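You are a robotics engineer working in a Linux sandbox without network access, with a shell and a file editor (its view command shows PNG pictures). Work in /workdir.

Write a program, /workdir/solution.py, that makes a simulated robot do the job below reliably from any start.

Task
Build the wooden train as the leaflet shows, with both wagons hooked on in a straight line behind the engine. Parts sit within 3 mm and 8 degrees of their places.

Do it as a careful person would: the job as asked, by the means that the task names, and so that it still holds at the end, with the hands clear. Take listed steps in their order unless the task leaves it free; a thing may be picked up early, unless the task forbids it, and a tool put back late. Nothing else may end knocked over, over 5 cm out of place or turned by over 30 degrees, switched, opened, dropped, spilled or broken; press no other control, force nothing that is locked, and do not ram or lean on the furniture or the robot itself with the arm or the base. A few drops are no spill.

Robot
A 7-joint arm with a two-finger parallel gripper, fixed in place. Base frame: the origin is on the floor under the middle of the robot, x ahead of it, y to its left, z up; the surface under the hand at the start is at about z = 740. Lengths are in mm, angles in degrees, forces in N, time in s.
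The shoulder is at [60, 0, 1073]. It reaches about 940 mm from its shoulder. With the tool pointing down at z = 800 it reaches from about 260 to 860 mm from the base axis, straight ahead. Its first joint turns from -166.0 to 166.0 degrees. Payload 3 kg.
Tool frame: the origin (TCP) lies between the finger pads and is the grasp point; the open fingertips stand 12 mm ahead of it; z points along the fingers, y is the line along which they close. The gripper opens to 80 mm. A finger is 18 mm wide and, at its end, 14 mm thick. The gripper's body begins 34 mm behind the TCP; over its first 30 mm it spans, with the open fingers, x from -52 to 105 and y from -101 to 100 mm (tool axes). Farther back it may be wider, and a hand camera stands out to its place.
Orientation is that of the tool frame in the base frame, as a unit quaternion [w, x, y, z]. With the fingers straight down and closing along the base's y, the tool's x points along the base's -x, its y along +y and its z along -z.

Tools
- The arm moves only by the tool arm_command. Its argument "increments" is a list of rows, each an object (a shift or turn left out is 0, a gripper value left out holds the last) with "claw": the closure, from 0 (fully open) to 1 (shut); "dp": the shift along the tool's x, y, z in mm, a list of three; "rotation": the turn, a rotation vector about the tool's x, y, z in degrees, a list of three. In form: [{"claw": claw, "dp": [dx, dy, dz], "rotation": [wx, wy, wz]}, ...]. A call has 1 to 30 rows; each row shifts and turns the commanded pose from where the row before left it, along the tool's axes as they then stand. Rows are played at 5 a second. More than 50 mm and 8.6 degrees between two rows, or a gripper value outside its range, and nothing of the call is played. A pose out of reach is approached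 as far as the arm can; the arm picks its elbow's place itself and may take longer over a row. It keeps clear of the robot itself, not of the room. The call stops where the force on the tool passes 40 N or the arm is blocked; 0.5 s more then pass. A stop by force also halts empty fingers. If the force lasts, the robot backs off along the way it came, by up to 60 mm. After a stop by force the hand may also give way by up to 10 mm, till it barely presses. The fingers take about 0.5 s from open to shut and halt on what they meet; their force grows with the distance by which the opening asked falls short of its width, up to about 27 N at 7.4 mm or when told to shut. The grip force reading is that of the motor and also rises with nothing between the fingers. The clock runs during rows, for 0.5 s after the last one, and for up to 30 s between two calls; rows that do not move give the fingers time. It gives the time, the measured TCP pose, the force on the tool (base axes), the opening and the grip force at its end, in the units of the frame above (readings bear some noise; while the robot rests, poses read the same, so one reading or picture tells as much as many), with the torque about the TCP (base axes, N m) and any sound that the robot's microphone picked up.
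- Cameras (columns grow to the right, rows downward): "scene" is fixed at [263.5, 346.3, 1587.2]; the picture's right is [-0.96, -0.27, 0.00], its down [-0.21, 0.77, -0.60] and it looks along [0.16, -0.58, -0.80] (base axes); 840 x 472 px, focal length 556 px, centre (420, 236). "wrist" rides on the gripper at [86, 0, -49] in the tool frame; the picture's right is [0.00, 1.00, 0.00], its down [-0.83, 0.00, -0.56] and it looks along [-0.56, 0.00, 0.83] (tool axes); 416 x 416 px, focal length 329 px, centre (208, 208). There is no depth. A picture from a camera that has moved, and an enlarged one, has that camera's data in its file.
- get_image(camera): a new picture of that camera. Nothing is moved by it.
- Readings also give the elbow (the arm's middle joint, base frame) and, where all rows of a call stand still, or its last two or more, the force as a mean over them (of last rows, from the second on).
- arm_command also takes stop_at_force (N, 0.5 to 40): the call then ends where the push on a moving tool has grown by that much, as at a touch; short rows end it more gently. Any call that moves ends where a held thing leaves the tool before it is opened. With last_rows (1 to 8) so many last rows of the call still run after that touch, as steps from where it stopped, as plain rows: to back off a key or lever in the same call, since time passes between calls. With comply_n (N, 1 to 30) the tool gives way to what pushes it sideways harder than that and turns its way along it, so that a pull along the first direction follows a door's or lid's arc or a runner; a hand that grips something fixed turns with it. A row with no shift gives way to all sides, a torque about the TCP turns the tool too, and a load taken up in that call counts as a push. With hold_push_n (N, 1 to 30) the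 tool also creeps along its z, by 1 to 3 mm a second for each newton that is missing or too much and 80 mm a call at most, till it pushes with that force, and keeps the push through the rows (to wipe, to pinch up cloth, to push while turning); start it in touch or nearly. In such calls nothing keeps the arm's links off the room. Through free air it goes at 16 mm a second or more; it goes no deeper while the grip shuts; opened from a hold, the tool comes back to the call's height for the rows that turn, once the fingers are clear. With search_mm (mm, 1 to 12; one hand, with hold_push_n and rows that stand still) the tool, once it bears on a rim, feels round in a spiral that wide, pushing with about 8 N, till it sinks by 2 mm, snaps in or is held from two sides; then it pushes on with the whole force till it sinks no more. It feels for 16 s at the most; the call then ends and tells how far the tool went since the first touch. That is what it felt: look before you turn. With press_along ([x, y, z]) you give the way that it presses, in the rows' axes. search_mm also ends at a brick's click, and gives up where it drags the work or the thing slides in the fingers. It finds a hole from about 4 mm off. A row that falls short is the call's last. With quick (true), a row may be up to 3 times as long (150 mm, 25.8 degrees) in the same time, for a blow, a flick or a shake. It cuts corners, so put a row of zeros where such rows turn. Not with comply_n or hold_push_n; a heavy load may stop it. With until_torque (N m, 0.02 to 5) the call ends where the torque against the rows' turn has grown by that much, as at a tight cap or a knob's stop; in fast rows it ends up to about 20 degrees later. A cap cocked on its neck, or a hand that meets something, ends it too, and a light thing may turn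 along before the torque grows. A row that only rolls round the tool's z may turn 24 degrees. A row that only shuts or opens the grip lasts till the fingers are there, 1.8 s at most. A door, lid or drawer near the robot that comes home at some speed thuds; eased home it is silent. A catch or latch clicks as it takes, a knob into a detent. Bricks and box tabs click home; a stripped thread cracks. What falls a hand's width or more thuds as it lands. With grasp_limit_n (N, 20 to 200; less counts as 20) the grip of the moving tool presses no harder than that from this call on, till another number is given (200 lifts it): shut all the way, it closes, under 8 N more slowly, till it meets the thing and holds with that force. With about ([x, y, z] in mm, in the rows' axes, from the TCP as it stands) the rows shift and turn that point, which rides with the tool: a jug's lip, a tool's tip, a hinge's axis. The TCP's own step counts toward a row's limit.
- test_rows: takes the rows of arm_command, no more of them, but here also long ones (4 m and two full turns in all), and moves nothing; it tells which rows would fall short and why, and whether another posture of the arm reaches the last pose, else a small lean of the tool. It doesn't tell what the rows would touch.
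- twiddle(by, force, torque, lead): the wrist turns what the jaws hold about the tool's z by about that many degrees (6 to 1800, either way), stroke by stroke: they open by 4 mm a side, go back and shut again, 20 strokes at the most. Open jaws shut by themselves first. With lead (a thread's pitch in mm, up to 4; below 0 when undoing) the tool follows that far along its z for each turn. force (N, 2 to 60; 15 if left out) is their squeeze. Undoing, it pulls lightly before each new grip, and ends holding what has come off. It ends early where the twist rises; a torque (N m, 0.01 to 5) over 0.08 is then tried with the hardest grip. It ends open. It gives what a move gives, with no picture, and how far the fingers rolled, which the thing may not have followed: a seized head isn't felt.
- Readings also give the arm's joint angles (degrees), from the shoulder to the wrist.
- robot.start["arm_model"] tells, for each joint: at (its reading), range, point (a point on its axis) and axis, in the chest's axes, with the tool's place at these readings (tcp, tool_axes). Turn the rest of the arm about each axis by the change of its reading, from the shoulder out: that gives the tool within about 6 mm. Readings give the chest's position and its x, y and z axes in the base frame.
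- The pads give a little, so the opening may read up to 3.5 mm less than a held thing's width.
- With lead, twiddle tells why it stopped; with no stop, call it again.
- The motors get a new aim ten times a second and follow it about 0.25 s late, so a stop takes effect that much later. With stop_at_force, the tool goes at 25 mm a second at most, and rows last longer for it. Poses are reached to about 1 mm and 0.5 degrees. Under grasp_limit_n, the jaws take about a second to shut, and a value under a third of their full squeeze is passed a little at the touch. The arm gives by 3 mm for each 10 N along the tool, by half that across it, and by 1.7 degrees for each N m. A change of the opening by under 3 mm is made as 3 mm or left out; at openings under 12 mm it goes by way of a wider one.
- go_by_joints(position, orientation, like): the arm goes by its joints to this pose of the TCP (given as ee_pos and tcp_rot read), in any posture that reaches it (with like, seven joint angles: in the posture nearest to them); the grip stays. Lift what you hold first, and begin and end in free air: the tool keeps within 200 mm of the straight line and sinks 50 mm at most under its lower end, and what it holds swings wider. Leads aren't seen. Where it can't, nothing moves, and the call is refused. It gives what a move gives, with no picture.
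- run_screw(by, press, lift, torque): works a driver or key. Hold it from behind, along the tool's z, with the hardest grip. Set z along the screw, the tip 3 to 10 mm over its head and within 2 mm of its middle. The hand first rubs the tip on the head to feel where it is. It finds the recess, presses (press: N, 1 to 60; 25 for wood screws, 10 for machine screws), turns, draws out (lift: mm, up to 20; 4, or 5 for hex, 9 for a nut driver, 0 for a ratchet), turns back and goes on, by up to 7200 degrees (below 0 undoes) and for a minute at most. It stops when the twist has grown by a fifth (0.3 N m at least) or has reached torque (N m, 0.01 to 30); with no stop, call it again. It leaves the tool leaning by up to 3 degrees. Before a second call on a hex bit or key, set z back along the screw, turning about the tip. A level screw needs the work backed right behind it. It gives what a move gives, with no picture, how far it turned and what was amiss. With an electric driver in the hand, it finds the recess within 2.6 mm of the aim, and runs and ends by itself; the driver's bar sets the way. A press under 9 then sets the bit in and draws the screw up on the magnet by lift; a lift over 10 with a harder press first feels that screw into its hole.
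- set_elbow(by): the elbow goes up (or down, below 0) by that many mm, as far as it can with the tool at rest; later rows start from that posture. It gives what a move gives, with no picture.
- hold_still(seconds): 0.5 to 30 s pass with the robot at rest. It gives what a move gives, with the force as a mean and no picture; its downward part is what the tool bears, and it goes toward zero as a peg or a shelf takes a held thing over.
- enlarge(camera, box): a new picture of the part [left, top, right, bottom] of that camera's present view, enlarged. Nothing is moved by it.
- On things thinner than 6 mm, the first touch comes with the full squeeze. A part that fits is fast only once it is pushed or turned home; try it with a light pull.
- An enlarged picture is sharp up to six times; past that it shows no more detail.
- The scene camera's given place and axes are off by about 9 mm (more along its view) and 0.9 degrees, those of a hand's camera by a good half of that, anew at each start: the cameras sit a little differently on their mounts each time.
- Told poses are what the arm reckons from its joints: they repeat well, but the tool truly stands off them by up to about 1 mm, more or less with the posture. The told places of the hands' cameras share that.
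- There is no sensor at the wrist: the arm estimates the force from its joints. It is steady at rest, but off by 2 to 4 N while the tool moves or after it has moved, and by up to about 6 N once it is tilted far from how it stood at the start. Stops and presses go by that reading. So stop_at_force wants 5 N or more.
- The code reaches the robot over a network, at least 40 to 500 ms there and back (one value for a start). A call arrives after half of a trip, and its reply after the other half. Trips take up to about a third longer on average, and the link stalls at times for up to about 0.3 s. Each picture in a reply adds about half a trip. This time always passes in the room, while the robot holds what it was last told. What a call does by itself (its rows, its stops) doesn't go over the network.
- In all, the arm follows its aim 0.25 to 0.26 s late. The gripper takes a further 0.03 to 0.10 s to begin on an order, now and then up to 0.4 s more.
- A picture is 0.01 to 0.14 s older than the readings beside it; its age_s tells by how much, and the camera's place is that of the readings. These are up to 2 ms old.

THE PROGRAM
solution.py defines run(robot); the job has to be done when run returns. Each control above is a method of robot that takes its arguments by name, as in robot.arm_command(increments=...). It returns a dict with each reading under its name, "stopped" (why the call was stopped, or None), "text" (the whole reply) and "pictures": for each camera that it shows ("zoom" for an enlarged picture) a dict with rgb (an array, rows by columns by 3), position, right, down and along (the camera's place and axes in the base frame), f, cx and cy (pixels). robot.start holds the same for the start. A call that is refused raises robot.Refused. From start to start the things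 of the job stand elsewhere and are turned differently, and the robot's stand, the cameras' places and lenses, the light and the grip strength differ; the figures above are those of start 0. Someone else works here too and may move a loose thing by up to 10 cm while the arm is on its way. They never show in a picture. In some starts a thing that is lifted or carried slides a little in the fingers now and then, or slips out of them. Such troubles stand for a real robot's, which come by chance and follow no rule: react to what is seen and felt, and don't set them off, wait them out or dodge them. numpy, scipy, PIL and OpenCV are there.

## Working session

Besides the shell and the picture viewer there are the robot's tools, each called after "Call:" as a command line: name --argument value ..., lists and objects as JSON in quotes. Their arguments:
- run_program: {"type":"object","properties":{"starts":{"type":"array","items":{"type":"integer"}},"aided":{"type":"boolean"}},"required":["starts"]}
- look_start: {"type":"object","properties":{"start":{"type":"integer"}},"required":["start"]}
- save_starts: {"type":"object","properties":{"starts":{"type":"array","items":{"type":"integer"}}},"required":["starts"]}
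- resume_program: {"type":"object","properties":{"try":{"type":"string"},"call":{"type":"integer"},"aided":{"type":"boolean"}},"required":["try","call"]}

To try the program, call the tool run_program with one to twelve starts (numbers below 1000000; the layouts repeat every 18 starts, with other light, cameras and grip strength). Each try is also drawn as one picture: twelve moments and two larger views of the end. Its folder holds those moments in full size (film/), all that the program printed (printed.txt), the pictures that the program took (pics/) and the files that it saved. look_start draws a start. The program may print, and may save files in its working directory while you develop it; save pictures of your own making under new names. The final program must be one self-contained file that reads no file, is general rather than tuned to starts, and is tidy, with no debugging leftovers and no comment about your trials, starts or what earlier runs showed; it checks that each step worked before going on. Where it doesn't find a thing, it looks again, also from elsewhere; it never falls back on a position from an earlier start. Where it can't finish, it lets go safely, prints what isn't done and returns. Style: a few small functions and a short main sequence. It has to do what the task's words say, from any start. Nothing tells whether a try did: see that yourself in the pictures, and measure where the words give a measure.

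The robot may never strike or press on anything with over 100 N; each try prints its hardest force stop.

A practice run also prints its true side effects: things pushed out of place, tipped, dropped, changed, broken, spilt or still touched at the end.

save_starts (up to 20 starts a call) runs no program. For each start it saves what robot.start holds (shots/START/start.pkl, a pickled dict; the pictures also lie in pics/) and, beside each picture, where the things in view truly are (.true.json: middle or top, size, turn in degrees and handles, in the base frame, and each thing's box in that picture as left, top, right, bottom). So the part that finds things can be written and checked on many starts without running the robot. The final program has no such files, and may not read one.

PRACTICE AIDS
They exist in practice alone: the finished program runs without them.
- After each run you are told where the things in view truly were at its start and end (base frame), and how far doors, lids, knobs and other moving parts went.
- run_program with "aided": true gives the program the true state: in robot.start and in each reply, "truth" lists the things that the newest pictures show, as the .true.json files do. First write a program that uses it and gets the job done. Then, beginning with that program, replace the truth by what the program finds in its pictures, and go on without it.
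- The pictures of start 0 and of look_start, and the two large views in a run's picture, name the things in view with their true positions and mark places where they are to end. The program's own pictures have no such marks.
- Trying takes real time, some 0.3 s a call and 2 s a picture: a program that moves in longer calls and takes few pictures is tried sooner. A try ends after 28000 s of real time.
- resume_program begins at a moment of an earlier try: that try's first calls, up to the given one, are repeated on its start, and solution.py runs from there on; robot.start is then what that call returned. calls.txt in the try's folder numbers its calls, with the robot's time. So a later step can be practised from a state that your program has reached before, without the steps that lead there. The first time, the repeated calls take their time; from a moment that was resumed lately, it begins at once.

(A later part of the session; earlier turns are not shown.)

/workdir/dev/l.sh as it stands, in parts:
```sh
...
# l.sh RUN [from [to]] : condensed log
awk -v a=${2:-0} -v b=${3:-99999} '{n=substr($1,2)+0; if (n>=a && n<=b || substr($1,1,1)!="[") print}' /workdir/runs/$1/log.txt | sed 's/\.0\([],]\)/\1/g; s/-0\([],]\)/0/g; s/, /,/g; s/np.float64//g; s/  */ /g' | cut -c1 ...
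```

View /workdir/dev/a.png

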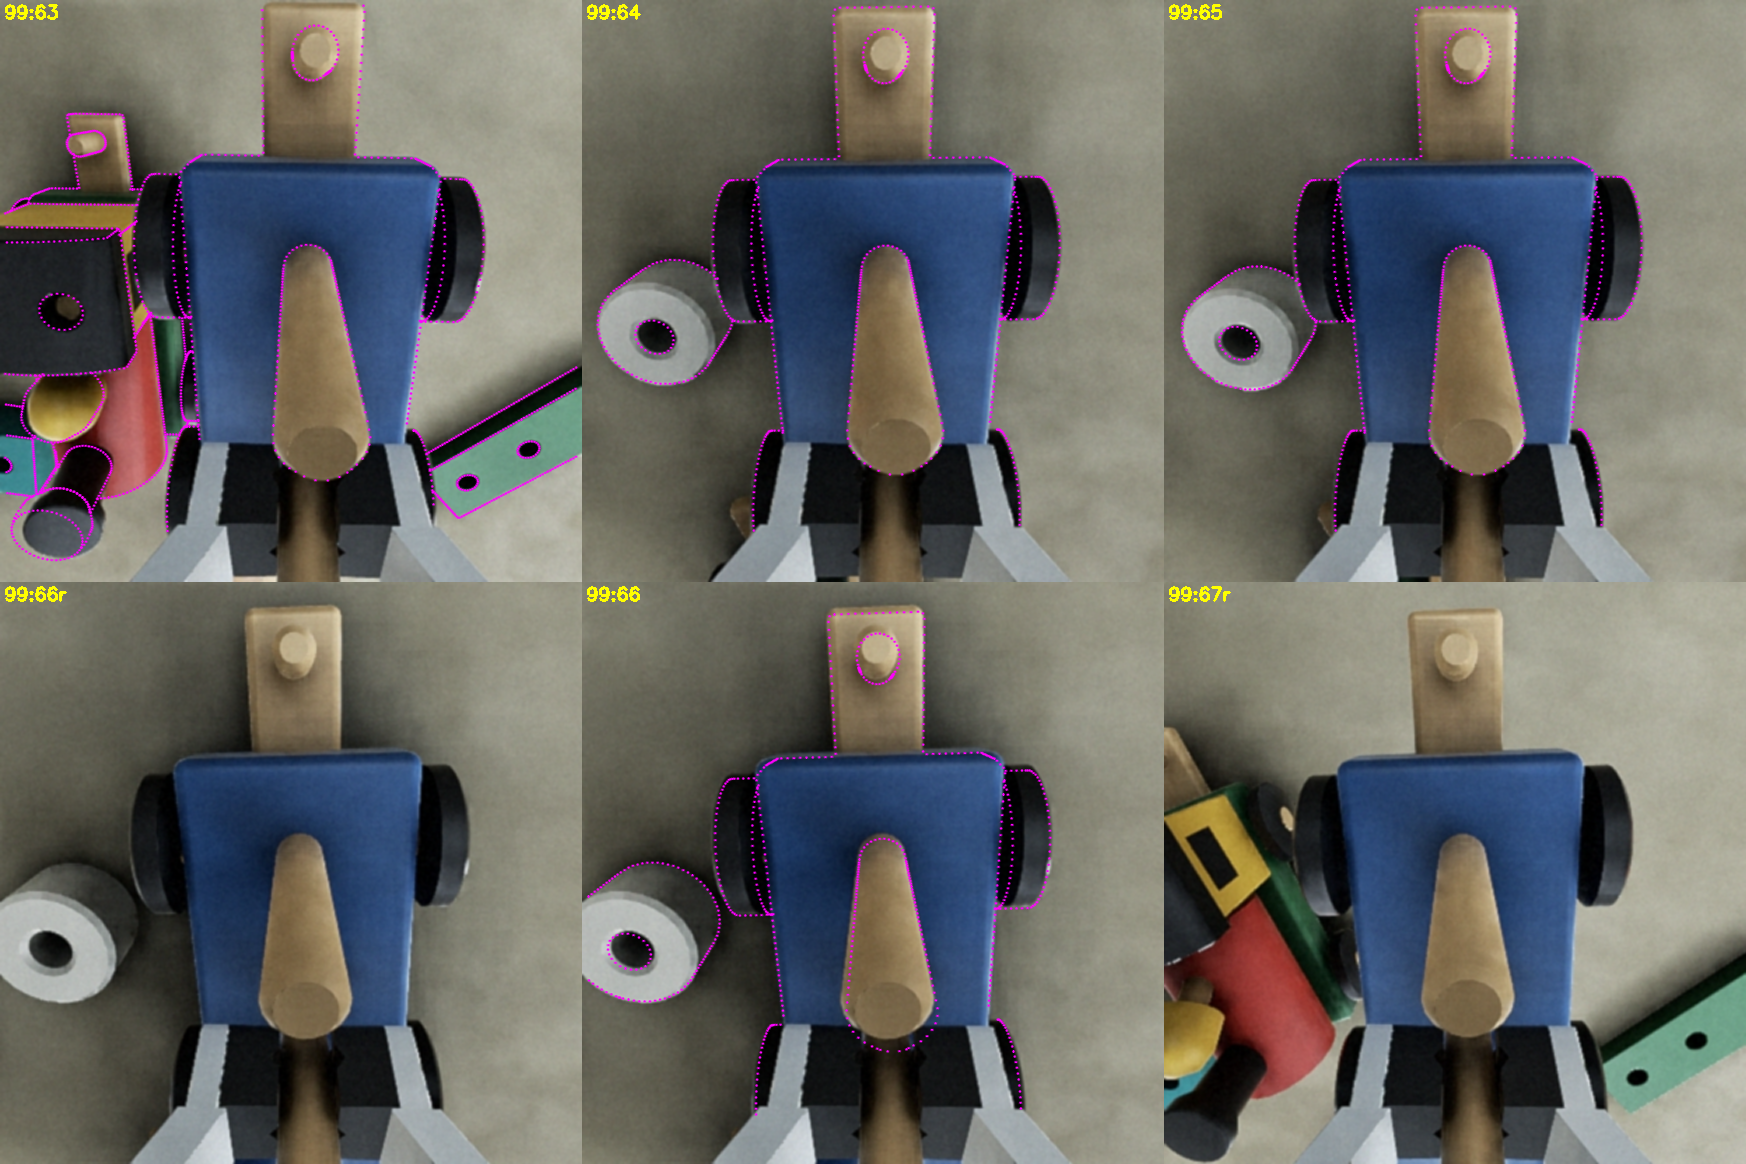

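```bash
cd /workdir; cat src/25_steps.py; sed -n '/^def coupled/,/^def /p;/^def hooked/,/^def /p' src/*.py; grep -n "EYE\|PIN" src/20_parts.py | head; for r in runs/06[7-9]* runs/07* runs/08*; do grep -B3 -A9 "lowered False" $r/log.txt | grep -E "lowered False|descend|TROUBLE" | sed "s|^|${r#runs/} |; s/\.0\([],]\)/\1/g; s/, /,/g; s/np.float64//g; s/  */ /g" | cut -c1-130; done 2>/dev/null | head -70
```

```text
# The leaflet's steps: part, the vehicle that takes it, its seat there, and how far it slides on.
STEPS = (
    ('boiler', 'engine', (-19.5, 0, 30), 20.3),
    ('cab', 'engine', (37, 0, 30), 53.2),
    ('roof', 'engine', (37, 0, 74), 9.2),
    ('chimney', 'engine', (-36.5, 0, 56), 14),
    ('dome', 'engine', (-2.5, 0, 56), 14),
    ('goods wagon', 'engine', (154, 0, 0), 14.5),
    ('orange block', 'goods wagon', (-18.5, 0, 30), 55),
    ('white ring', 'goods wagon', (37, 0, 30), 55),
    ('yellow ring', 'goods wagon', (-37, 0, 52), 33),
    ('teal block', 'goods wagon', (18.5, 0, 52), 33),
    ('plank', 'goods wagon', (0, 0, 74), 11),
    ('milk wagon', 'goods wagon', (154, 0, 0), 14.5),
    ('churn', 'milk wagon', (-37, 0, 30), 12),
    ('churn', 'milk wagon', (0, 0, 30), 12),
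    ('churn', 'milk wagon', (37, 0, 30), 12),
    ('lamp', 'milk wagon', (77, 0, 18.5), 18),
)

# The parts that rock on the round boiler: the height at which a finger pushes them upright, and
# the lean at which the push ends.
ROCKERS = {'dome': (32, 6.0), 'chimney': (48, -2.0)}
def coupled(T, seat):
    """Is T the pose of a wagon that has its eye on the pin, and stands in line?"""
    return norm(apply(T, EYE) - apply(seat, EYE)) < 5 and differ(T, seat)[1] < 5


def hooked(wagon, seat, views, blockers):
def hooked(wagon, seat, views, blockers):
    """Does a wagon stand level in its seat, rather than with its eye on top of the pin?"""
    level, tilted = (fit(wagon.shape, T, views, blockers, (2, 2, 0.5, 0.1, 0.5, 1))[1]
                     for T in (wagon.pose, propped(wagon.pose)))
    return level > tilted and coupled(wagon.pose, seat)


def find_leaflet(shape, views):
18:EYE = (-77, 0, 29.2)  # where a wagon is hooked on
32:        rims.append((circle(5.1, *EYE), 1))
067_start72 [115 t215] descend 19.2 TOUCH 11.4 fix [-0.1,-0,0.1,-0,-0,-0.1] err [4,-1,-10.7,-0.1,0.1,0.2] F [0.1,-0.8,1.7]
067_start72 [116 t215] lowered False roof [0.9,0.9,7.3,-0.2,-0.2,0.1]
067_start72 [121 t221] descend 19.2 TOUCH 11.6 fix [0.1,0.1,-0.7,-0,0.2,-0.1] err [4.1,-0.9,-11,0.2,-0.4,-0] F [0,0.5,2.4]
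067_start72 [122 t221] lowered False roof [0.9,0.7,7.2,0.2,0.4,0]
067_start72 [127 t227] descend 19.2 TOUCH 2.4 fix [0.2,0,-1,-0.1,0.3,-0.2] err [1.4,-0.5,-2.3,0.2,0,0] F [0.2,1.1,0]
067_start72 [326 t610] descend 24 TOUCH 14.9 fix [0.1,0,-0.4,0.2,0.2,-0] err [0.4,-0.4,-14.7,-0.2,-0.1,-0.2] F [-0.3,0.4,2]
067_start72 [327 t610] lowered False chimney [0.9,-0.2,10.9,0.3,-0.3,0.2]
067_start72 [332 t618] descend 24 fix [0.1,-0,-0.1,0.1,0.1,0] err [0.1,-0.4,-1.6,-0.2,-0.1,0.1] F [-2,0.9,5.1]
067_start72 [673 t1171] descend 24.5 TOUCH 6.7 fix [0,-0,0.1,-0.1,0.1,-0.1] err [1.3,0,-6.6,-0.1,0.1,0.1] F [-0.1,0,0.9]
067_start72 [674 t1171] lowered False lamp [0.4,0.1,6.9,0.2,0.1,-0.3]
067_start72 [679 t1178] descend 24.5 fix [-0,-0,0.1,-0,-0,0.1] err [0.9,-0.3,-2.4,0,-0.2,-0.1] F [-1,1,5.5]
067_start73 [378 t664] descend 65 TOUCH 60.6 fix [1.4,0.2,0.1,0.1,0.3,0.3] err [0.9,-0.5,-60.6,0,0.2,-0.3] F [-0.5,1.6,1]
067_start73 [379 t664] lowered False orange block [-0.1,-0.2,56.9,0,0.2,0.3]
067_start73 [384 t672] descend 65 TOUCH 3.3 fix [0.1,-0.2,-0.1,0.2,0,0.2] err [0.5,-0.5,-3.2,0.1,0.2,-0.3] F [-0.6,1.6,2.2]
067_start76 [272 t525] descend 65 TOUCH 58.5 fix [1,-0.1,0.1,-0.1,0,0] err [1.7,0.4,-58.5,0.2,0.3,-0.2] F [0.9,-0.9,-0.8]
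067_start76 [273 t525] lowered False orange block [-1.1,-0.3,54.3,-0.1,-0.1,0]
067_start76 [278 t536] descend 65 TOUCH 3.0 fix [-0.1,-0.2,-0.1,0.1,-0.3,0] err [0.6,0.1,-3,0.1,0.1,0.1] F [-0.2,-0.8,1.4]
067_start80 [877 t1751] descend 22 TOUCH 13.3 fix [0.5,0.1,-1.4,-0.1,-0.1,-0.1] err [-0.4,-0.4,-13.2,0,0,0.1] F [-2.4,-0.4,-0.8]
067_start80 [878 t1751] lowered False churn [0.1,-0.1,9.6,-0.1,0,-0.1]
067_start80 [883 t1759] descend 22 TOUCH 6.2 fix [0.2,0.1,-0.5,0,0,-0] err [1.1,-0.9,-6.2,0.1,-0.2,0.3] F [-0.7,-0.9,-3.7]
067_start81 [144 t246] descend 24 TOUCH 15.4 fix [0.5,0.1,-0.6,-0.1,0.2,-0.2] err [0.4,0.4,-15.5,0.1,-0.2,0.1] F [-2.4,-1.3,2.1]
067_start81 [145 t246] lowered False chimney [-0.2,0.4,11.6,-0.2,-0.1,-0]
067_start81 [150 t254] descend 24 fix [0.2,0.2,-0.8,-0.2,0.2,0] err [0.3,0.4,-2.5,0.2,-0.1,0.1] F [-3,0.3,9.2]
067_start81 [179 t305] descend 24 TOUCH 19.7 fix [-0,0.1,0.3,0,-0,0] err [-0.1,-0.1,-19.8,-0,-0,-0] F [1.6,-3.4,0.6]
067_start81 [180 t305] lowered False dome [0.2,0.3,16,0,-0,0.1]
067_start81 [185 t311] descend 24 TOUCH 20.3 fix [-0.1,-0.1,0.3,0.1,-0.1,0.1] err [-0.7,-0.6,-20.4,-0.1,0.1,-0] F [-1.7,-3.2,2.3]
067_start81 [186 t311] lowered False dome [0.7,-0.5,16.2,0.1,0.1,0.1]
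067_start81 [191 t317] descend 24 TOUCH 20.3 fix [-0.1,-0.2,0.2,0.2,-0.1,0.1] err [-0.5,-0.5,-20.4,-0.1,0.1,-0] F [0,-1.2,1.8]
067_start81 [192 t317] lowered False dome [0.5,0.3,16.3,0.1,0.2,0.1]
067_start81 [193 t319] TROUBLE the dome does not go into its seat v79 [0.95] [0.5,0.58]
068_start76 [137 t283] descend 24 TOUCH 16.0 fix [0.1,-0.3,0.5,0.1,0.1,0.1] err [-0.2,-0.1,-16,0.1,0.2,-0.4] F [-0.7,-0.5,1]
068_start76 [138 t283] lowered False dome [-0.4,-0.7,11.8,-0.2,0.2,0.4]
068_start88 [273 t596] descend 23 TOUCH 11.5 fix [0,0,0,0,-0,-0] err [3.4,0.2,-11,0.2,0.2,0.5] F [1.2,1.3,-0.7]
068_start88 [274 t596] lowered False goods wagon [1.5,0.3,8.8,0.2,-0.2,-0.4]
068_start88 [277 t601] TROUBLE the goods wagon is not where it was v108 [0.09,0.14] [0.27,0.28]
068_start88 [413 t923] descend 65 TOUCH 55.6 fix [0.1,0.1,0.3,-0.1,-0,0.1] err [3.9,-0.2,-55.6,0.3,-0,0.1] F [0.5,1.5,0.7]
068_start88 [414 t923] lowered False white ring [4,-1,53.3,-0.5,-16.6,-0.3]
068_start88 [420 t934] TROUBLE the white ring has slid too far in the fingers v164 [0.24,0.29] [0.48,0.6]
072_start88 [285 t623] descend 24 TOUCH 19.1 fix [0,-0.6,-0.2,-0.1,0,0.1] err [-0.6,0.1,-19.1,0,0.2,-0.2] F [1.7,0.7,2.4]
072_start88 [286 t623] lowered False dome [-0.1,-0.2,15.2,-0.2,0.2,0.2]
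072_start88 [293 t636] descend 24 TOUCH 5.1 fix [0.2,-0.5,0.1,-0.1,0,0.2] err [0.3,-0.1,-5.2,0.1,0.1,-0.1] F [0.8,0.3,-0.3]
083_start90 [450 t834] descend 23 TOUCH 5.6 fix [-0.1,0,0.1,0,0.1,-0.1] err [4.9,-0.1,-2.6,-0.1,-0,0.1] F [-3.8,-1.9,2.5]
083_start90 [451 t834] lowered False lamp [-0.4,0.4,3.3,0,0.3,-0]
083_start90 [451 t834] TROUBLE the lamp met something on its way down to the table v170 [1] [0.46]
083_start90 [464 t862] descend 23 TOUCH 5.6 fix [-0.1,0,0.1,-0,0.1,0] err [4.6,-0.3,-3.1,-0.3,-0,0.2] F [-2.7,-1.2,1.5]
083_start90 [465 t862] lowered False lamp [-0.8,0.4,3.2,0.2,0.2,-0.4]
083_start90 [465 t862] TROUBLE the lamp met something on its way down to the table v176 [1] [0,0]
083_start90 [514 t966] descend 24.5 TOUCH 8.8 fix [-0.5,0.4,0.7,-0,-0.1,0.1] err [0.1,-0.4,-8.7,0.1,0.1,0.1] F [-0.1,-0.6,4.2]
083_start90 [515 t966] lowered False lamp [-0.7,-0.7,8.3,0,-0.1,-0.1]
083_start90 [522 t978] descend 24.5 TOUCH 8.7 fix [-0.2,0.2,0.4,0,-0.1,0.1] err [0.3,-0.4,-8.7,0.1,0,0.2] F [-0.9,-0.4,0.6]
083_start90 [523 t978] lowered False lamp [-0.9,-0.6,8.5,0,0,-0.2]
083_start90 [530 t991] descend 24.5 TOUCH 6.4 fix [-0.1,0.5,0.7,-0.1,-0.2,0] err [0.3,-0.4,-6.4,-0.2,-0.1,0] F [-1.4,-1.3,2.8]
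083_start90 [531 t991] lowered False lamp [-0.8,-0.5,6.4,0.3,-0.2,-0.1]
083_start90 [532 t995] TROUBLE the lamp does not go into its seat v201 [0.79] [0.49,0.68]
083_start90 [571 t1069] descend 24.5 TOUCH 8.5 fix [-0.1,0.1,0.3,-0.2,-0.1,0] err [-0.1,0,-8.4,-0.2,0.1,0] F [-1.6,-1.4,2.9]
083_start90 [572 t1069] lowered False lamp [-0,-0.4,8.4,0.3,-0.1,0]
083_start90 [579 t1081] descend 24.5 TOUCH 8.8 fix [-0.3,0.4,1.2,0.1,-0,0.1] err [-0,-0.3,-8.8,-0.1,0.1,-0.2] F [-0.8,-0.5,1.3]
083_start90 [580 t1081] lowered False lamp [-0.3,-0.3,8.8,0.2,0.1,0.2]
083_start90 [587 t1093] descend 24.5 TOUCH 8.8 fix [-0.2,0.4,1,0.1,-0,0.1] err [0.3,-0.3,-8.8,-0.1,0.1,0.1] F [-1,-1.7,2.4]
083_start90 [588 t1093] lowered False lamp [2.3,-0.6,8.1,0.1,-2.6,-0.2]
083_start90 [589 t1098] TROUBLE the lamp does not go into its seat v223 [0.22,0.7] [0.48,0.65]
083_start90 [627 t1171] descend 24.5 TOUCH 8.2 fix [-0.1,0.2,0.3,0.4,0.1,0.1] err [-0.1,0.9,-8.3,0.1,-0,-0] F [-0.6,-1.8,3.5]
083_start90 [628 t1171] lowered False lamp [0.4,1.3,8.2,-0.1,-0.2,0.1]
083_start90 [637 t1187] descend 24.5 TOUCH 7.9 fix [-0.7,0.1,0,-0.1,0.2,-0] err [0.3,0.4,-7.9,0.1,-0.3,-0.2] F [-2.3,-0.9,1.3]
083_start90 [638 t1187] lowered False lamp [-0.1,0.8,7.9,-0.1,-0.4,0.3]
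083_start90 [645 t1201] descend 24.5 TOUCH 8.2 fix [-0.1,-0.2,0.4,0.1,0.4,0.2] err [-0.5,0.7,-8.3,-0.2,-0.2,0.1] F [0.8,-3,2]
083_start90 [646 t1201] lowered False lamp [0.3,1.1,7.9,0.2,-0.3,-0.1]
083_start90 [647 t1205] TROUBLE the lamp does not go into its seat v246 [] [0.61,0.55]
084_start90 [201 t1656] descend 23 TOUCH 8.8 fix [-0,-0,0,0,0,-0] err [8.3,0.5,-3.3,-0.1,-0.2,0.2] F [-0.6,2.4,2.5]
084_start90 [202 t1656] lowered False lamp [-2.2,-0.7,6.2,0.2,0.4,-0.2]
```

```bash
cd /workdir; sed -n '/^def presence/,/^def right_way/p;/^def at_home/,/^def unexplained/p;/^def whereabouts/,/^def strangers/p;/^def standing/,/^def hooked/p' src/35_find.py; sed -n '/^def propped/,/^def /p;/^def seated/,/^def /p' src/*.py;  W=175 dev/l.sh 085_start97 390 512 | grep -E "MOVE|locate milk|inspected|lowered|SLID|descend"; K=1.4 C=3 timeout 100 python3 dev/m.py 085_start97:192,193,194,198r,199r,200r
```

```text
def presence(part, T, views, blockers, spread=(2, 2, 2, 6, 6, 1)):
    """How well a part's colour and edges show near a pose (0 to 1; None if hidden), and where."""
    shape, scores = part.shape, []
    views = [view for view in views if in_sight(shape.skin, shape, T, view, blockers)[1] > 0.2]
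    T = fit(shape, T, views, blockers, spread, reaches=(4, 3, 2, 1.5, 1.2, 1))[0]
    for view in views:
        shown = in_sight(shape.skin, shape, T, view, blockers)[0]
        columns, rows = view.project(apply(T, shape.skin[shown])).round().astype(int).T
        colour = view.colours[shape.paint[shown], rows, columns]
        support = fit(shape, T, [view], blockers, (0.1,) * 6, reaches=(1.2,))[1]
        scores.append((colour.sum() / (len(colour) + 1) + support) / 2)
    return np.mean(scores) if scores else None, T


def right_way_up(kind, T, views, blockers, trust):
def at_home(part, seat, views, blockers):
    """How well a part shows in its seat; None if it is hidden."""
    spread = 0.5, 0.5, 0.2, 1, 1, 0.5
    fits = [presence(part, T, views, blockers, spread) for T in rocked(part, seat)]
    scores = [score * seated(part, T, seat) for score, T in fits if score is not None]
    return max(scores, default=None)


def unexplained(view, number, blockers):
def whereabouts(part, seat, views, blockers):
    """The seat if a part is in it, its pose if it is perched above that, and else None."""
    score = at_home(part, seat, views, blockers)
    if score is None or score > (0.8 if any(part.kind.rocks) else 0.7):
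        return seat
    leans = [(0, 0)] + [(24 * x, 24 * y) for x, y, _ in circle(1, n=8)]
    fits = [presence(part, seat @ pose((0, 0, rise), (*lean, 0)), views, blockers)
            for rise, lean in product((5, 12), leans)]
    if part.kind.turn == 0 or score < 0.55:
        fits += askew(part, apply(seat, part.shape.skin + 8 * UP), views, blockers)
    score, T = max(((score + 0.08, seat) if seated(part, T, seat) else (score, T)
                    for score, T in [(score, seat)] + fits if score is not None),
                   key=lambda entry: entry[0])
    return T if score > 0.5 else None


def strangers(view, colours, blockers):
def standing(thing, views, blockers):
    """Score and pose of a thing on the table, near to where it was.

    A vehicle may have rolled or turned round, and a wagon may be propped up.
    """
    free, here = open_pixels(views[-1], blockers), thing.kind.grounded(thing.pose)
    starts, best = [(here, 0.005)], (0.0, thing.pose)
    if thing.kind.turn == 360:
        starts += [(here @ shift(x), 0.005) for x in (5, -5, 10, -10, 15, -15)]
        starts += [(here @ spin(z=180), 0.005)] * thing.loose
        starts += [(propped(here), 0.1)] * (thing.name != 'engine')
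    for start, margin in starts:
        T, support, _ = fit(thing.shape, start, views, blockers, (3, 3, 0.5, 0.1, 0.1, 3),
                            reaches=(5, 4, 2.5, 1.5, 1, 0.7))
        match = overlap(thing.kind.colour, thing.shape, T, views[-1], free)[0]
        if support > 0.4 and match > 0.2 and (support + match) / 2 > best[0] + margin:
            best = (support + match) / 2, T
        if support > 0.85 and match > 0.8:
            break
    return best


def coupled(T, seat):
    """Is T the pose of a wagon that has its eye on the pin, and stands in line?"""
    return norm(apply(T, EYE) - apply(seat, EYE)) < 5 and differ(T, seat)[1] < 5


def hooked(wagon, seat, views, blockers):
def seated(part, T, seat):
    """Is the pose T that of a part in its seat, with the play that it has there?"""
    away = norm(apply(T, part.shape.centre) - apply(seat, part.shape.centre))
    return away < 3.5 and between(T[:3, 2], seat[:3, 2]) < 12


def leaned(seat, lean):
def propped(T):
    """The pose of a wagon that stands at T, but with its eye on top of a pin."""
    return T @ pose((37, 0, 17), (0, 7, 0)) @ shift(-37, 0, -17)


def standing(thing, views, blockers):
[390 t689] descend 23 TOUCH 2.4 fix [0,0,0 0,0,0.1] err [-0.2,0.4,-2.3,0.1,0 0.1] F [-1.1,-1.7,0.4]
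[391 t689] lowered True lamp [0.4,-0.2,-0.3,0.1,0 -0.2]
[394 t692] MOVE 11 milk wagon seat cost 0 grip [0,0,24] 52 p13 a0 from [1,707,764,144,0 0] to [20,721,763,124,0 0]
[398 t697] locate milk wagon v[149] [0.7,-0.7,-0.1,0 0 0.2] sup/ov [(0.71,0.9),(0.63,0.88)] sh 1.00
[400 t699] locate milk wagon v[149,150] [0,-0.2,0.1,-0.1,0,0] sup/ov [(0.7,0.89),(0.64,0.86)] sh 1.00
[401 t704] descend 41.8 fix [0.1,0.1,-0.1,-0.1,0 0 err [-0.2,0.1,0.3,0 -0.1,0] F [-0.4,-0.3,0.3]
[409 t718] descend 24.5 TOUCH 5.8 fix [0,-0.1,-0.1,0 -0.1,0.1] err [0.8,-0.1,-5.8,0,0.2,0.2] F [0.9,-1.5,2.1]
[410 t718] lowered True milk wagon [0.6,0.6,1.9,-0.2,0.2,0.1]
[413 t722] locate milk wagon v[155] [0.1,0,0.4,0.1,-0.3,-0.1] sup/ov [(0.68,0.92),(0.61,0.9)] sh 0.99
[421 t742] inspected 158 orange 0.79,white 0.81,yellow 0.87,teal b 0.83,plank 0.85
[421 t742] MOVE 12 churn seat cost 10 grip [0,0,32] 26 p13 a0 from [15,516,772,89,0,0] to [22,702,803,92,0,0
[431 t756] descend 39.3 fix [-0.1,0.1,0 0,0,-0.3] err [0.1,-0.2,-0.3,-0.2,-0.1,0.1] F [1,0,1.2]
[436 t762] locate milk wagon v[164] [-0.6,0.2,-1.3,0.1,0 -0.1] sup/ov [(0.8,0.95),(0.59,0.92)] sh 0.81
[438 t764] locate milk wagon v[164,165] [0.3,0 0.4,0.1,0.1,0.1] sup/ov [(0.81,0.97),(0.76,0.97)] sh 0.82
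[439 t768] descend 22 TOUCH 3.9 fix [0.4,-0.2,-0.5,-0.2,-0.1,0 err [1,-0.2,-4,-0.1,0.2,0 F [-0.4,0.5,1.4]
[440 t768] lowered True churn [-0.7,-0.4,0.1,0.2,0.2,0]
[443 t771] locate milk wagon v[167] [1.1,-0.1,-0.2,-0.1,-0.1,-0.2] sup/ov [(0.72,0.94),(0.49,0.87)] sh 0.83
[443 t771] MOVE 13 churn seat cost 10 grip [0,0,32] 26 p13 a0 from [9,453,772,110,0 0] to [20,723,802,109,0,0
[454 t786] descend 39.3 fix [-0.2,0.2,0,0 0,1.3] err [0.1,-0.2,-0.2,-0.2,-0.1,-0.1] F [-2,-0.2,1]
[459 t792] locate milk wagon v[173] [-0.1,0.2,0.6,0,-0.1,0] sup/ov [(0.79,0.9),(0.58,0.89)] sh 0.96
[461 t795] locate milk wagon v[173,174] [0,-0.1,-0.1,0 0.1,0.1] sup/ov [(0.78,0.93),(0.52,0.91)] sh 0.96
[462 t799] descend 22 fix [0.1,-0.2,-0.1,0 -0.4,0] err [0.1,-0.3,-3.6,0.1,0.2,0.3] F [-2.3,-1.5,6.8]
[463 t799] lowered True churn [0,-0.6,-0.4,0,0.1,-0.2]
[466 t802] locate milk wagon v[176] [0.8,-0.2,0.5,-0.1,0 0] sup/ov [(0.73,0.89),(0.46,0.86)] sh 1.00
[466 t802] MOVE 14 churn seat cost 10 grip [0,0,32] 26 p13 a0 from [43,431,772,-59,0,0 to [18,745,803,-53,0 0
[472 t816] descend 39.3 fix [0,0.2,0.3,0,0 1] err [0,0 -1.1,-0.1,0,-0.2] F [-2.2,0.9,1.6]
[475 t819] hold v179 [0 0,0 0 0 0] SLID [-0.3,0.2,-1.9,-0.2,12,0.2] sup 0.74/0.58 n 28 sh 0.59 w 25.2
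[477 t824] locate milk wagon v[180] [-1.4,-0.1,-1.1,0 -0.1,-0.3] sup/ov [(0.62,0.9),(0.42,0.76)] sh 0.65
[479 t826] locate milk wagon v[180,181] [-0.2,-0.2,0.1,-0.3,-0.1,0.2] sup/ov [(0.56,0.82),(0.35,0.79)] sh 0.73
[480 t830] descend 22 TOUCH 4.5 fix [0.3,0.3,-0.2,0.3,-0.1,-0.2] err [-1.5,0.3,-4.3,-0.3,-0.2,0 F [-0.4,-0.1,1.2]
[481 t830] lowered True churn [0.5,0.3,0.5,0.3,-0.1,0.1]
[484 t833] locate milk wagon v[183] [-1.5,0.2,0.7,0.2,0.1,0] sup/ov [(0.56,0.85),(0.35,0.8)] sh 0.70
[484 t833] MOVE 15 lamp seat cost 6 grip [0,0,38] 19 p13 a0 from [14,606,778,135,0 0] to [15,767,797,129,0,0]
[492 t849] descend 20.0 fix [0 0 -0.3,0 0 -0.4] err [0.7,0,-0.5,0 -0.1,0.1] F [-1.5,0.7,0.4]
[497 t855] hold v187 [0,0,0 0,0 0 SLID [-1,0.2,1.4,0 -4.9,0 sup 0.81/0.69 n 28 sh 0.71 w 17.8
[497 t855] locate milk wagon v[187] [1.4,0.2,-0.1,0.2,0 -0.4] sup/ov [(0.66,0.84),(0.61,0.83)] sh 0.67
[499 t857] hold v188 [0,0,0,0,0 0] SLID [-1.6,0 2,-0.1,-3.5,-0.3] sup 0.91/0.70 n 28 sh 0.72 w 17.8
[499 t857] locate milk wagon v[187,188] [0.2,0,0.1,0 0,0 sup/ov [(0.64,0.89),(0.56,0.88)] sh 0.67
[502 t863] descend 24.5 fix [0 -0.3,0,0,0 -0.3] err [0.5,-0.3,-1.3,0 0,-0.2] F [-1.2,-1.2,5.6]
[503 t863] lowered True lamp [0.2,-0.5,2.4,0.3,-0.2,0.8]
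[506 t866] locate milk wagon v[191] [-8.1,-0.6,0.4,0,0,0.8] sup/ov [(0.45,0.83),(0.47,0.78)] sh 0.91
```

View /workdir/dev/a.png

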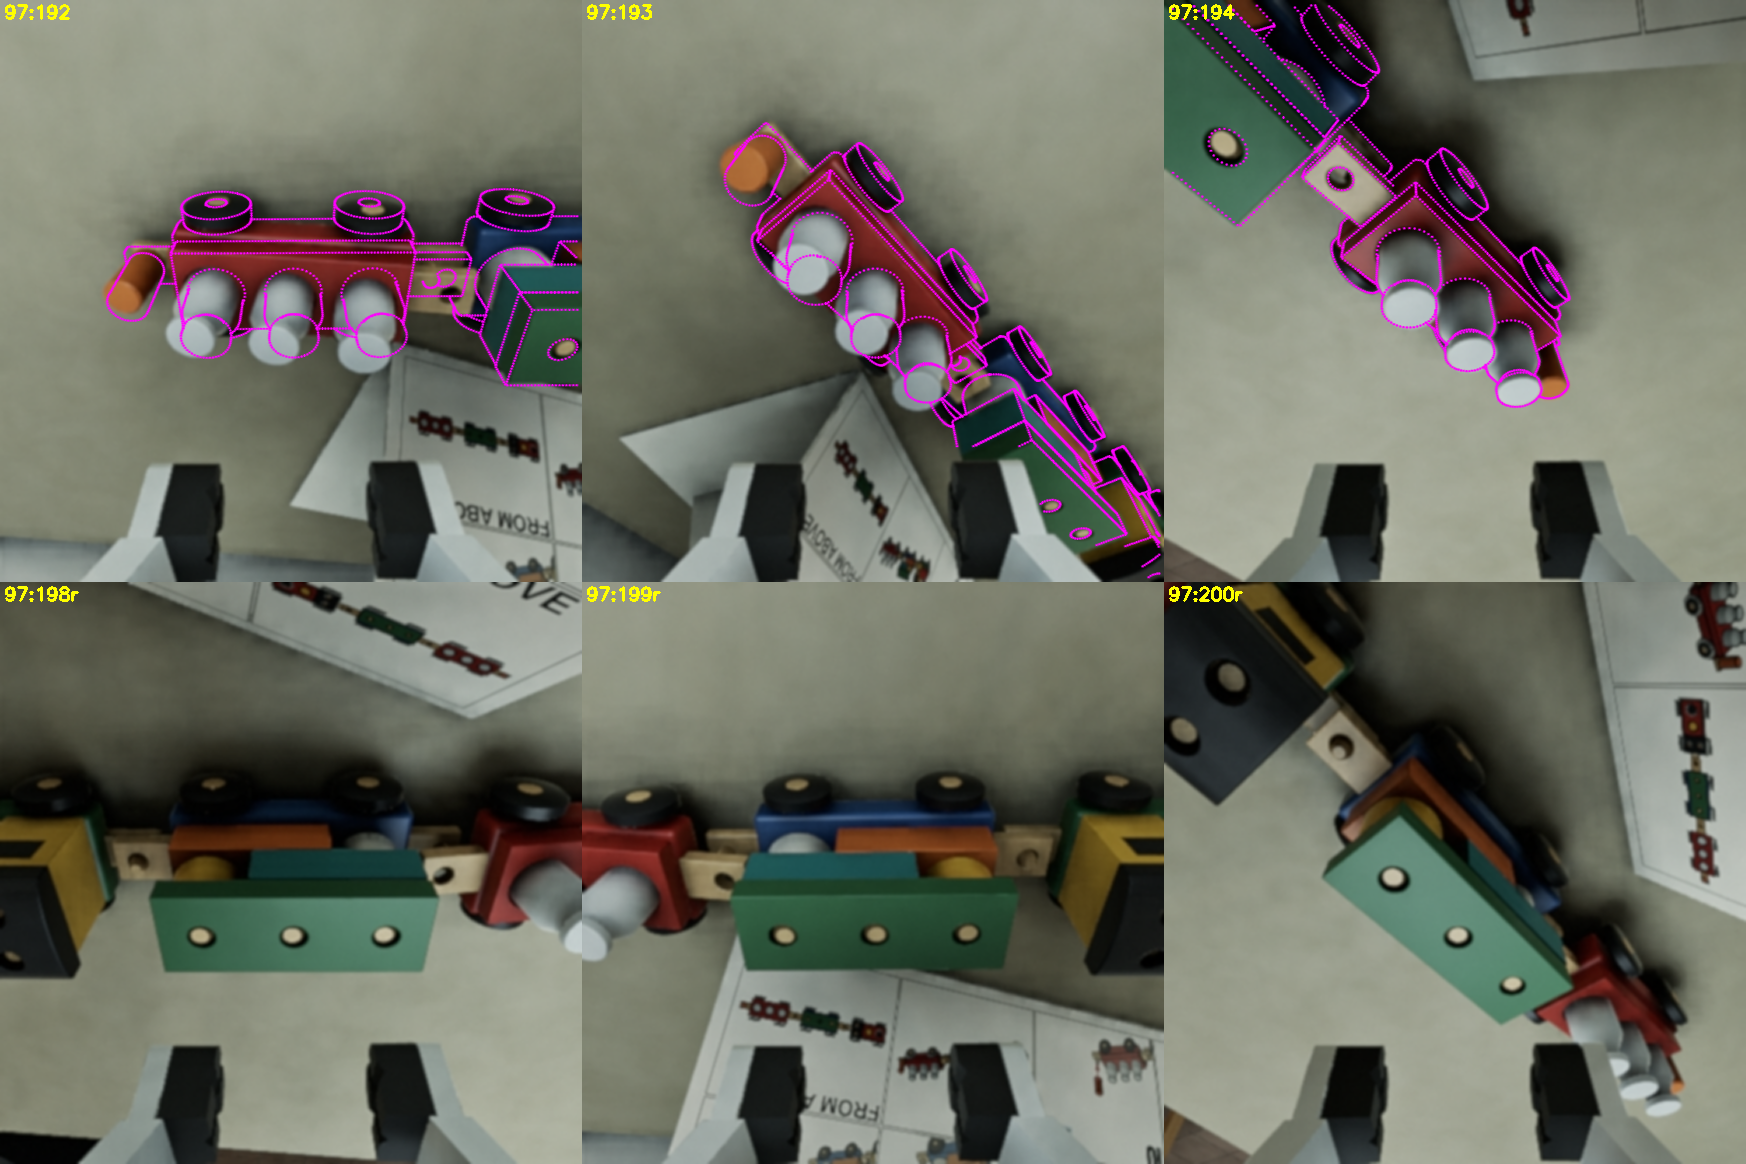

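```bash
cd /workdir; grep -n "lamp" src/20_parts.py; sed -n 18,45p src/20_parts.py; for r in runs/06[7-9]* runs/07* runs/08*; do grep -B3 -A4 "lowered True lamp" $r/log.txt | grep -E "lowered|descend 24.5|locate milk" | sed "s/\[[0-9]* t[0-9]*\] *//; s/\.0\([],]\)/\1/g; s/, /,/g; s/np.float64//g; s/  */ /g; s/fix \[[^]]*\]//; s/sup.*//; s/locate milk wagon v//; s/lowered True lamp//" | grep -A2 "descend 24.5" | tr '\n' ' ' | sed "s|^|${r#runs/} |" | cut -c1-200; echo; done 2>/dev/null | grep desc
```

```text
194:        'lamp': Kind('orange', turned('orange', [(9.5, 0), (9.5, 32.4), (7.9, 34)]), 0,
EYE = (-77, 0, 29.2)  # where a wagon is hooked on


def chassis(colour, eye):
    """Solids and rims of a vehicle; x points to its rear, z = 0 is the table."""
    solids, rims = [], []
    for x, side in product((-37, 37), (-1, 1)):
        for paint, profile in (('black', [(16.7, 27.2), (16.7, 35.0)]),
                               ('wood', [(5.0, 34.0), (5.0, 35.8)])):
            u, v, w = lathe(profile).T
            solids.append((paint, np.c_[u + x, side * w, v + 16.8]))
    solids += [('wood', box((56, 86.7), (-9.9, 9.9), (12, 18.5), 0.6)), peg(77, 0, 18.5, 36.5, 3.9)]
    if eye:
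        solids.append(('wood', box((-87.8, -56), (-11, 11), (22, 29.2))))
        rims.append((circle(5.1, *EYE), 1))
    return solids + [(colour, box((-57.8, 57.8), (-26, 26), (12, 30), 2.2))], rims


def vehicle(colour, load, sockets=(), eye=True):
    solids, rims = chassis(colour, eye)
    return Shape(solids + load, rims + list(sockets))


def drilled(colour, corners, holes, top, radius=5.6):
    """One solid with upright through holes; top(y) is the height of its upper face."""
    rims = []
    for x, y in holes:
        upper = circle(radius, x, y)
067_start72 descend 24.5  err [0.9,-0.3,-2.4,0,-0.2,-0.1] F [-1,1,5.5]  [0.3,0.1,2.2,0,-0.6,0.1] [258] [-2,-0.3,0.1,-0,0,0.3]  
067_start73 descend 24.5  err [0.5,0.1,-0.3,0.2,0.1,0] F [-0.7,0.6,-0.7]  [-0.6,0.6,0.4,-0.3,0.1,0] [228] [0.4,0,0.3,0,-0,-0.2]  
067_start74 descend 24.5  err [0.5,-0.6,-0,0.1,0,-0.1] F [2.9,-2.7,1]  [0.2,-0.4,-0.2,0,0.1,0.1] [164] [0.7,0.3,0.1,-0,-0,-0.1]  
067_start80 descend 24.5  err [0.2,-0.4,-2.6,0.4,-0,0.2] F [0.9,-0.8,2.7]  [-0,-0.1,2,-0.7,-0.2,-0.1] [357] [-1.2,0.3,1.1,-0.1,0.1,-0.3]  
067_start81 descend 24.5  err [0.3,-0.3,-1.1,0.1,-0.1,-0.1] F [-1.4,-2.8,5.2]  [-0.4,-0.2,0.3,-0.2,0.1,0.1] [180] [0.8,-0.1,0.4,0,-0.1,-0.1]  
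067_start82 descend 24.5  err [1.2,0.3,-2.3,0.1,0.1,0.1] F [-0.8,2,5.2]  [-0.8,-0.1,2.3,0.1,-0.2,-0.1] [175] [-0.4,-0.1,0.3,0,0,-0]  
068_start75 descend 24.5  err [-0.3,0.3,-0.5,0.2,0.1,0] F [0.5,0.3,1.6]  [0.6,-0.4,-0,-0.1,0.2,0] [173] [0.8,0.1,0.6,0,0,-0]  
068_start76 descend 24.5  err [0.6,-1,-2.6,-0.1,-0.2,-0.3] F [-1.3,0.9,1.4]  [-0.8,-1.9,2.1,-0,-0.3,0.2] [187] [-0.2,0.1,0.6,-0,0,0.5]  
068_start84 descend 24.5  err [-0.3,-0.4,-0.9,-0.1,0.2,-0] F [-2.3,-1,1.5]  [0.9,-0.3,0.3,0,0.3,0.1] [160] [0.2,0.1,0.2,-0.1,-0.1,-0.1]  
068_start85 descend 24.5  err [-0.2,0,-0.4,-0,-0.1,-0] F [0.1,0.5,3.1]  [-1.3,0.8,2.1,0.1,-5.9,-0.2] [176] [0.6,-0.3,0.7,0,0,-0.2]  
068_start86 descend 24.5  err [0.1,-0.6,-0.6,-0.1,0,-0.3] F [-0.7,2.3,-0.5]  [-0.4,-0.6,0.2,-0.1,-0.1,0.2] [174] [0.3,0.6,0.4,0,0,-0.2]  
068_start87 descend 24.5  err [0,0,-0.9,-0.4,-0.1,0.1] F [0.9,-0.8,2.9]  [-0.1,0.3,0.7,0.4,-0.2,-0.2] [166] [0.1,0.5,-0.5,0.3,0,-0.2]  
072_start75 descend 24.5  err [0.1,-0.4,-0.8,0,0.1,0.2] F [-0.5,-0.2,-0.4]  [0.3,-0.5,0.3,-0,0.3,-0.2] [203] [0.2,-0.1,0.5,0.2,-0,0.5]  
072_start77 descend 24.5  err [0,0.2,-0.9,-0.1,-0.2,-0.1] F [0.2,1.7,1.5]  [0.4,0.6,0.2,0.3,-0.2,0.1] [170] [-0.5,0.5,-0.6,0.3,-0.1,0.1]  
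083_start91 descend 24.5  err [-0.1,0.3,-0.8,-0.2,-0.2,-0.2] F [2.9,-0.7,4.4]  [-0.2,0.9,0.1,0.1,-0,0.2] [174] [-0.3,0.6,-0.6,0.4,-0.1,0]  
083_start92 descend 24.5  err [-0.5,-0,-0.8,-0.1,0.2,-0.1] F [0.3,-0.4,2.4]  [0.3,-0.7,0.5,0.1,-0,0.1] [166] [0.4,0.1,0.3,-0.2,-0.1,0]  
083_start93 descend 24.5  err [-0.1,-0.1,-0.8,-0,0.1,0] F [-0.8,0.7,1.5]  [-0.2,-0.2,0.4,0,0.1,-0] [168] [-0.2,-0.2,0.4,0.1,0.2,-0.2]  
084_start90 descend 24.5  err [-0.2,0,-0.9,-0,0.3,-0] F [-1.5,-0.6,2.8]  [-0.4,0,0.4,0.1,0.1,0.1] [105] [0.2,-0.1,-0,0,-0.1,-0]  
085_start94 descend 24.5  err [0.6,0.5,-1.1,-0,0.2,0.1] F [0,-1.3,1.4]  [-0.8,-0.1,0.6,-0.1,0.1,0] [168] [0.5,0.4,0.1,-0.2,-0.1,-0.2]  
085_start95 descend 24.5  err [0.5,0.2,-0.9,0.1,0.2,0.2] F [1.6,0.1,3.3]  [-0.1,-0.7,0.2,0.1,0.2,-0.1] [166] [0.1,0.4,0.3,-0,0.1,-0.2]  
085_start96 descend 24.5  err [0.4,0.1,-1,-0,-0.1,-0.1] F [-0.5,1.5,4.2]  [-1.2,0,0.7,0,-0.1,0.1] [299] [0.2,0.1,0.1,-0,-0,-0.2]  
085_start97 descend 24.5  err [0.5,-0.3,-1.3,-0,0,-0.2] F [-1.2,-1.2,5.6]  [0.2,-0.5,2.4,0.3,-0.2,0.8] [191] [-8.1,-0.6,0.4,0,0,0.8]  -- descend 24.5  err [-0.4,0.4,-0.1,0.3,0.1,0.2] F [-0.5,-1.3,3]  
085_start98 descend 24.5  err [0.4,-0.3,-1,0.1,0.2,-0] F [-0.2,0.5,1.2]  [-0.7,-0.3,0.7,-0.2,0.2,-0.1] [301] [0.4,0.1,0.6,-0,0,-0.2]  
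085_start99 descend 24.5  err [0.2,0,-0.9,0.1,-0.1,-0.1] F [-2,-1.3,3.2]  [-0.2,0.6,0.5,-0.1,0,0.1] [181] [-0,-0.1,-0.1,-0.1,-0,-0.1]  
```

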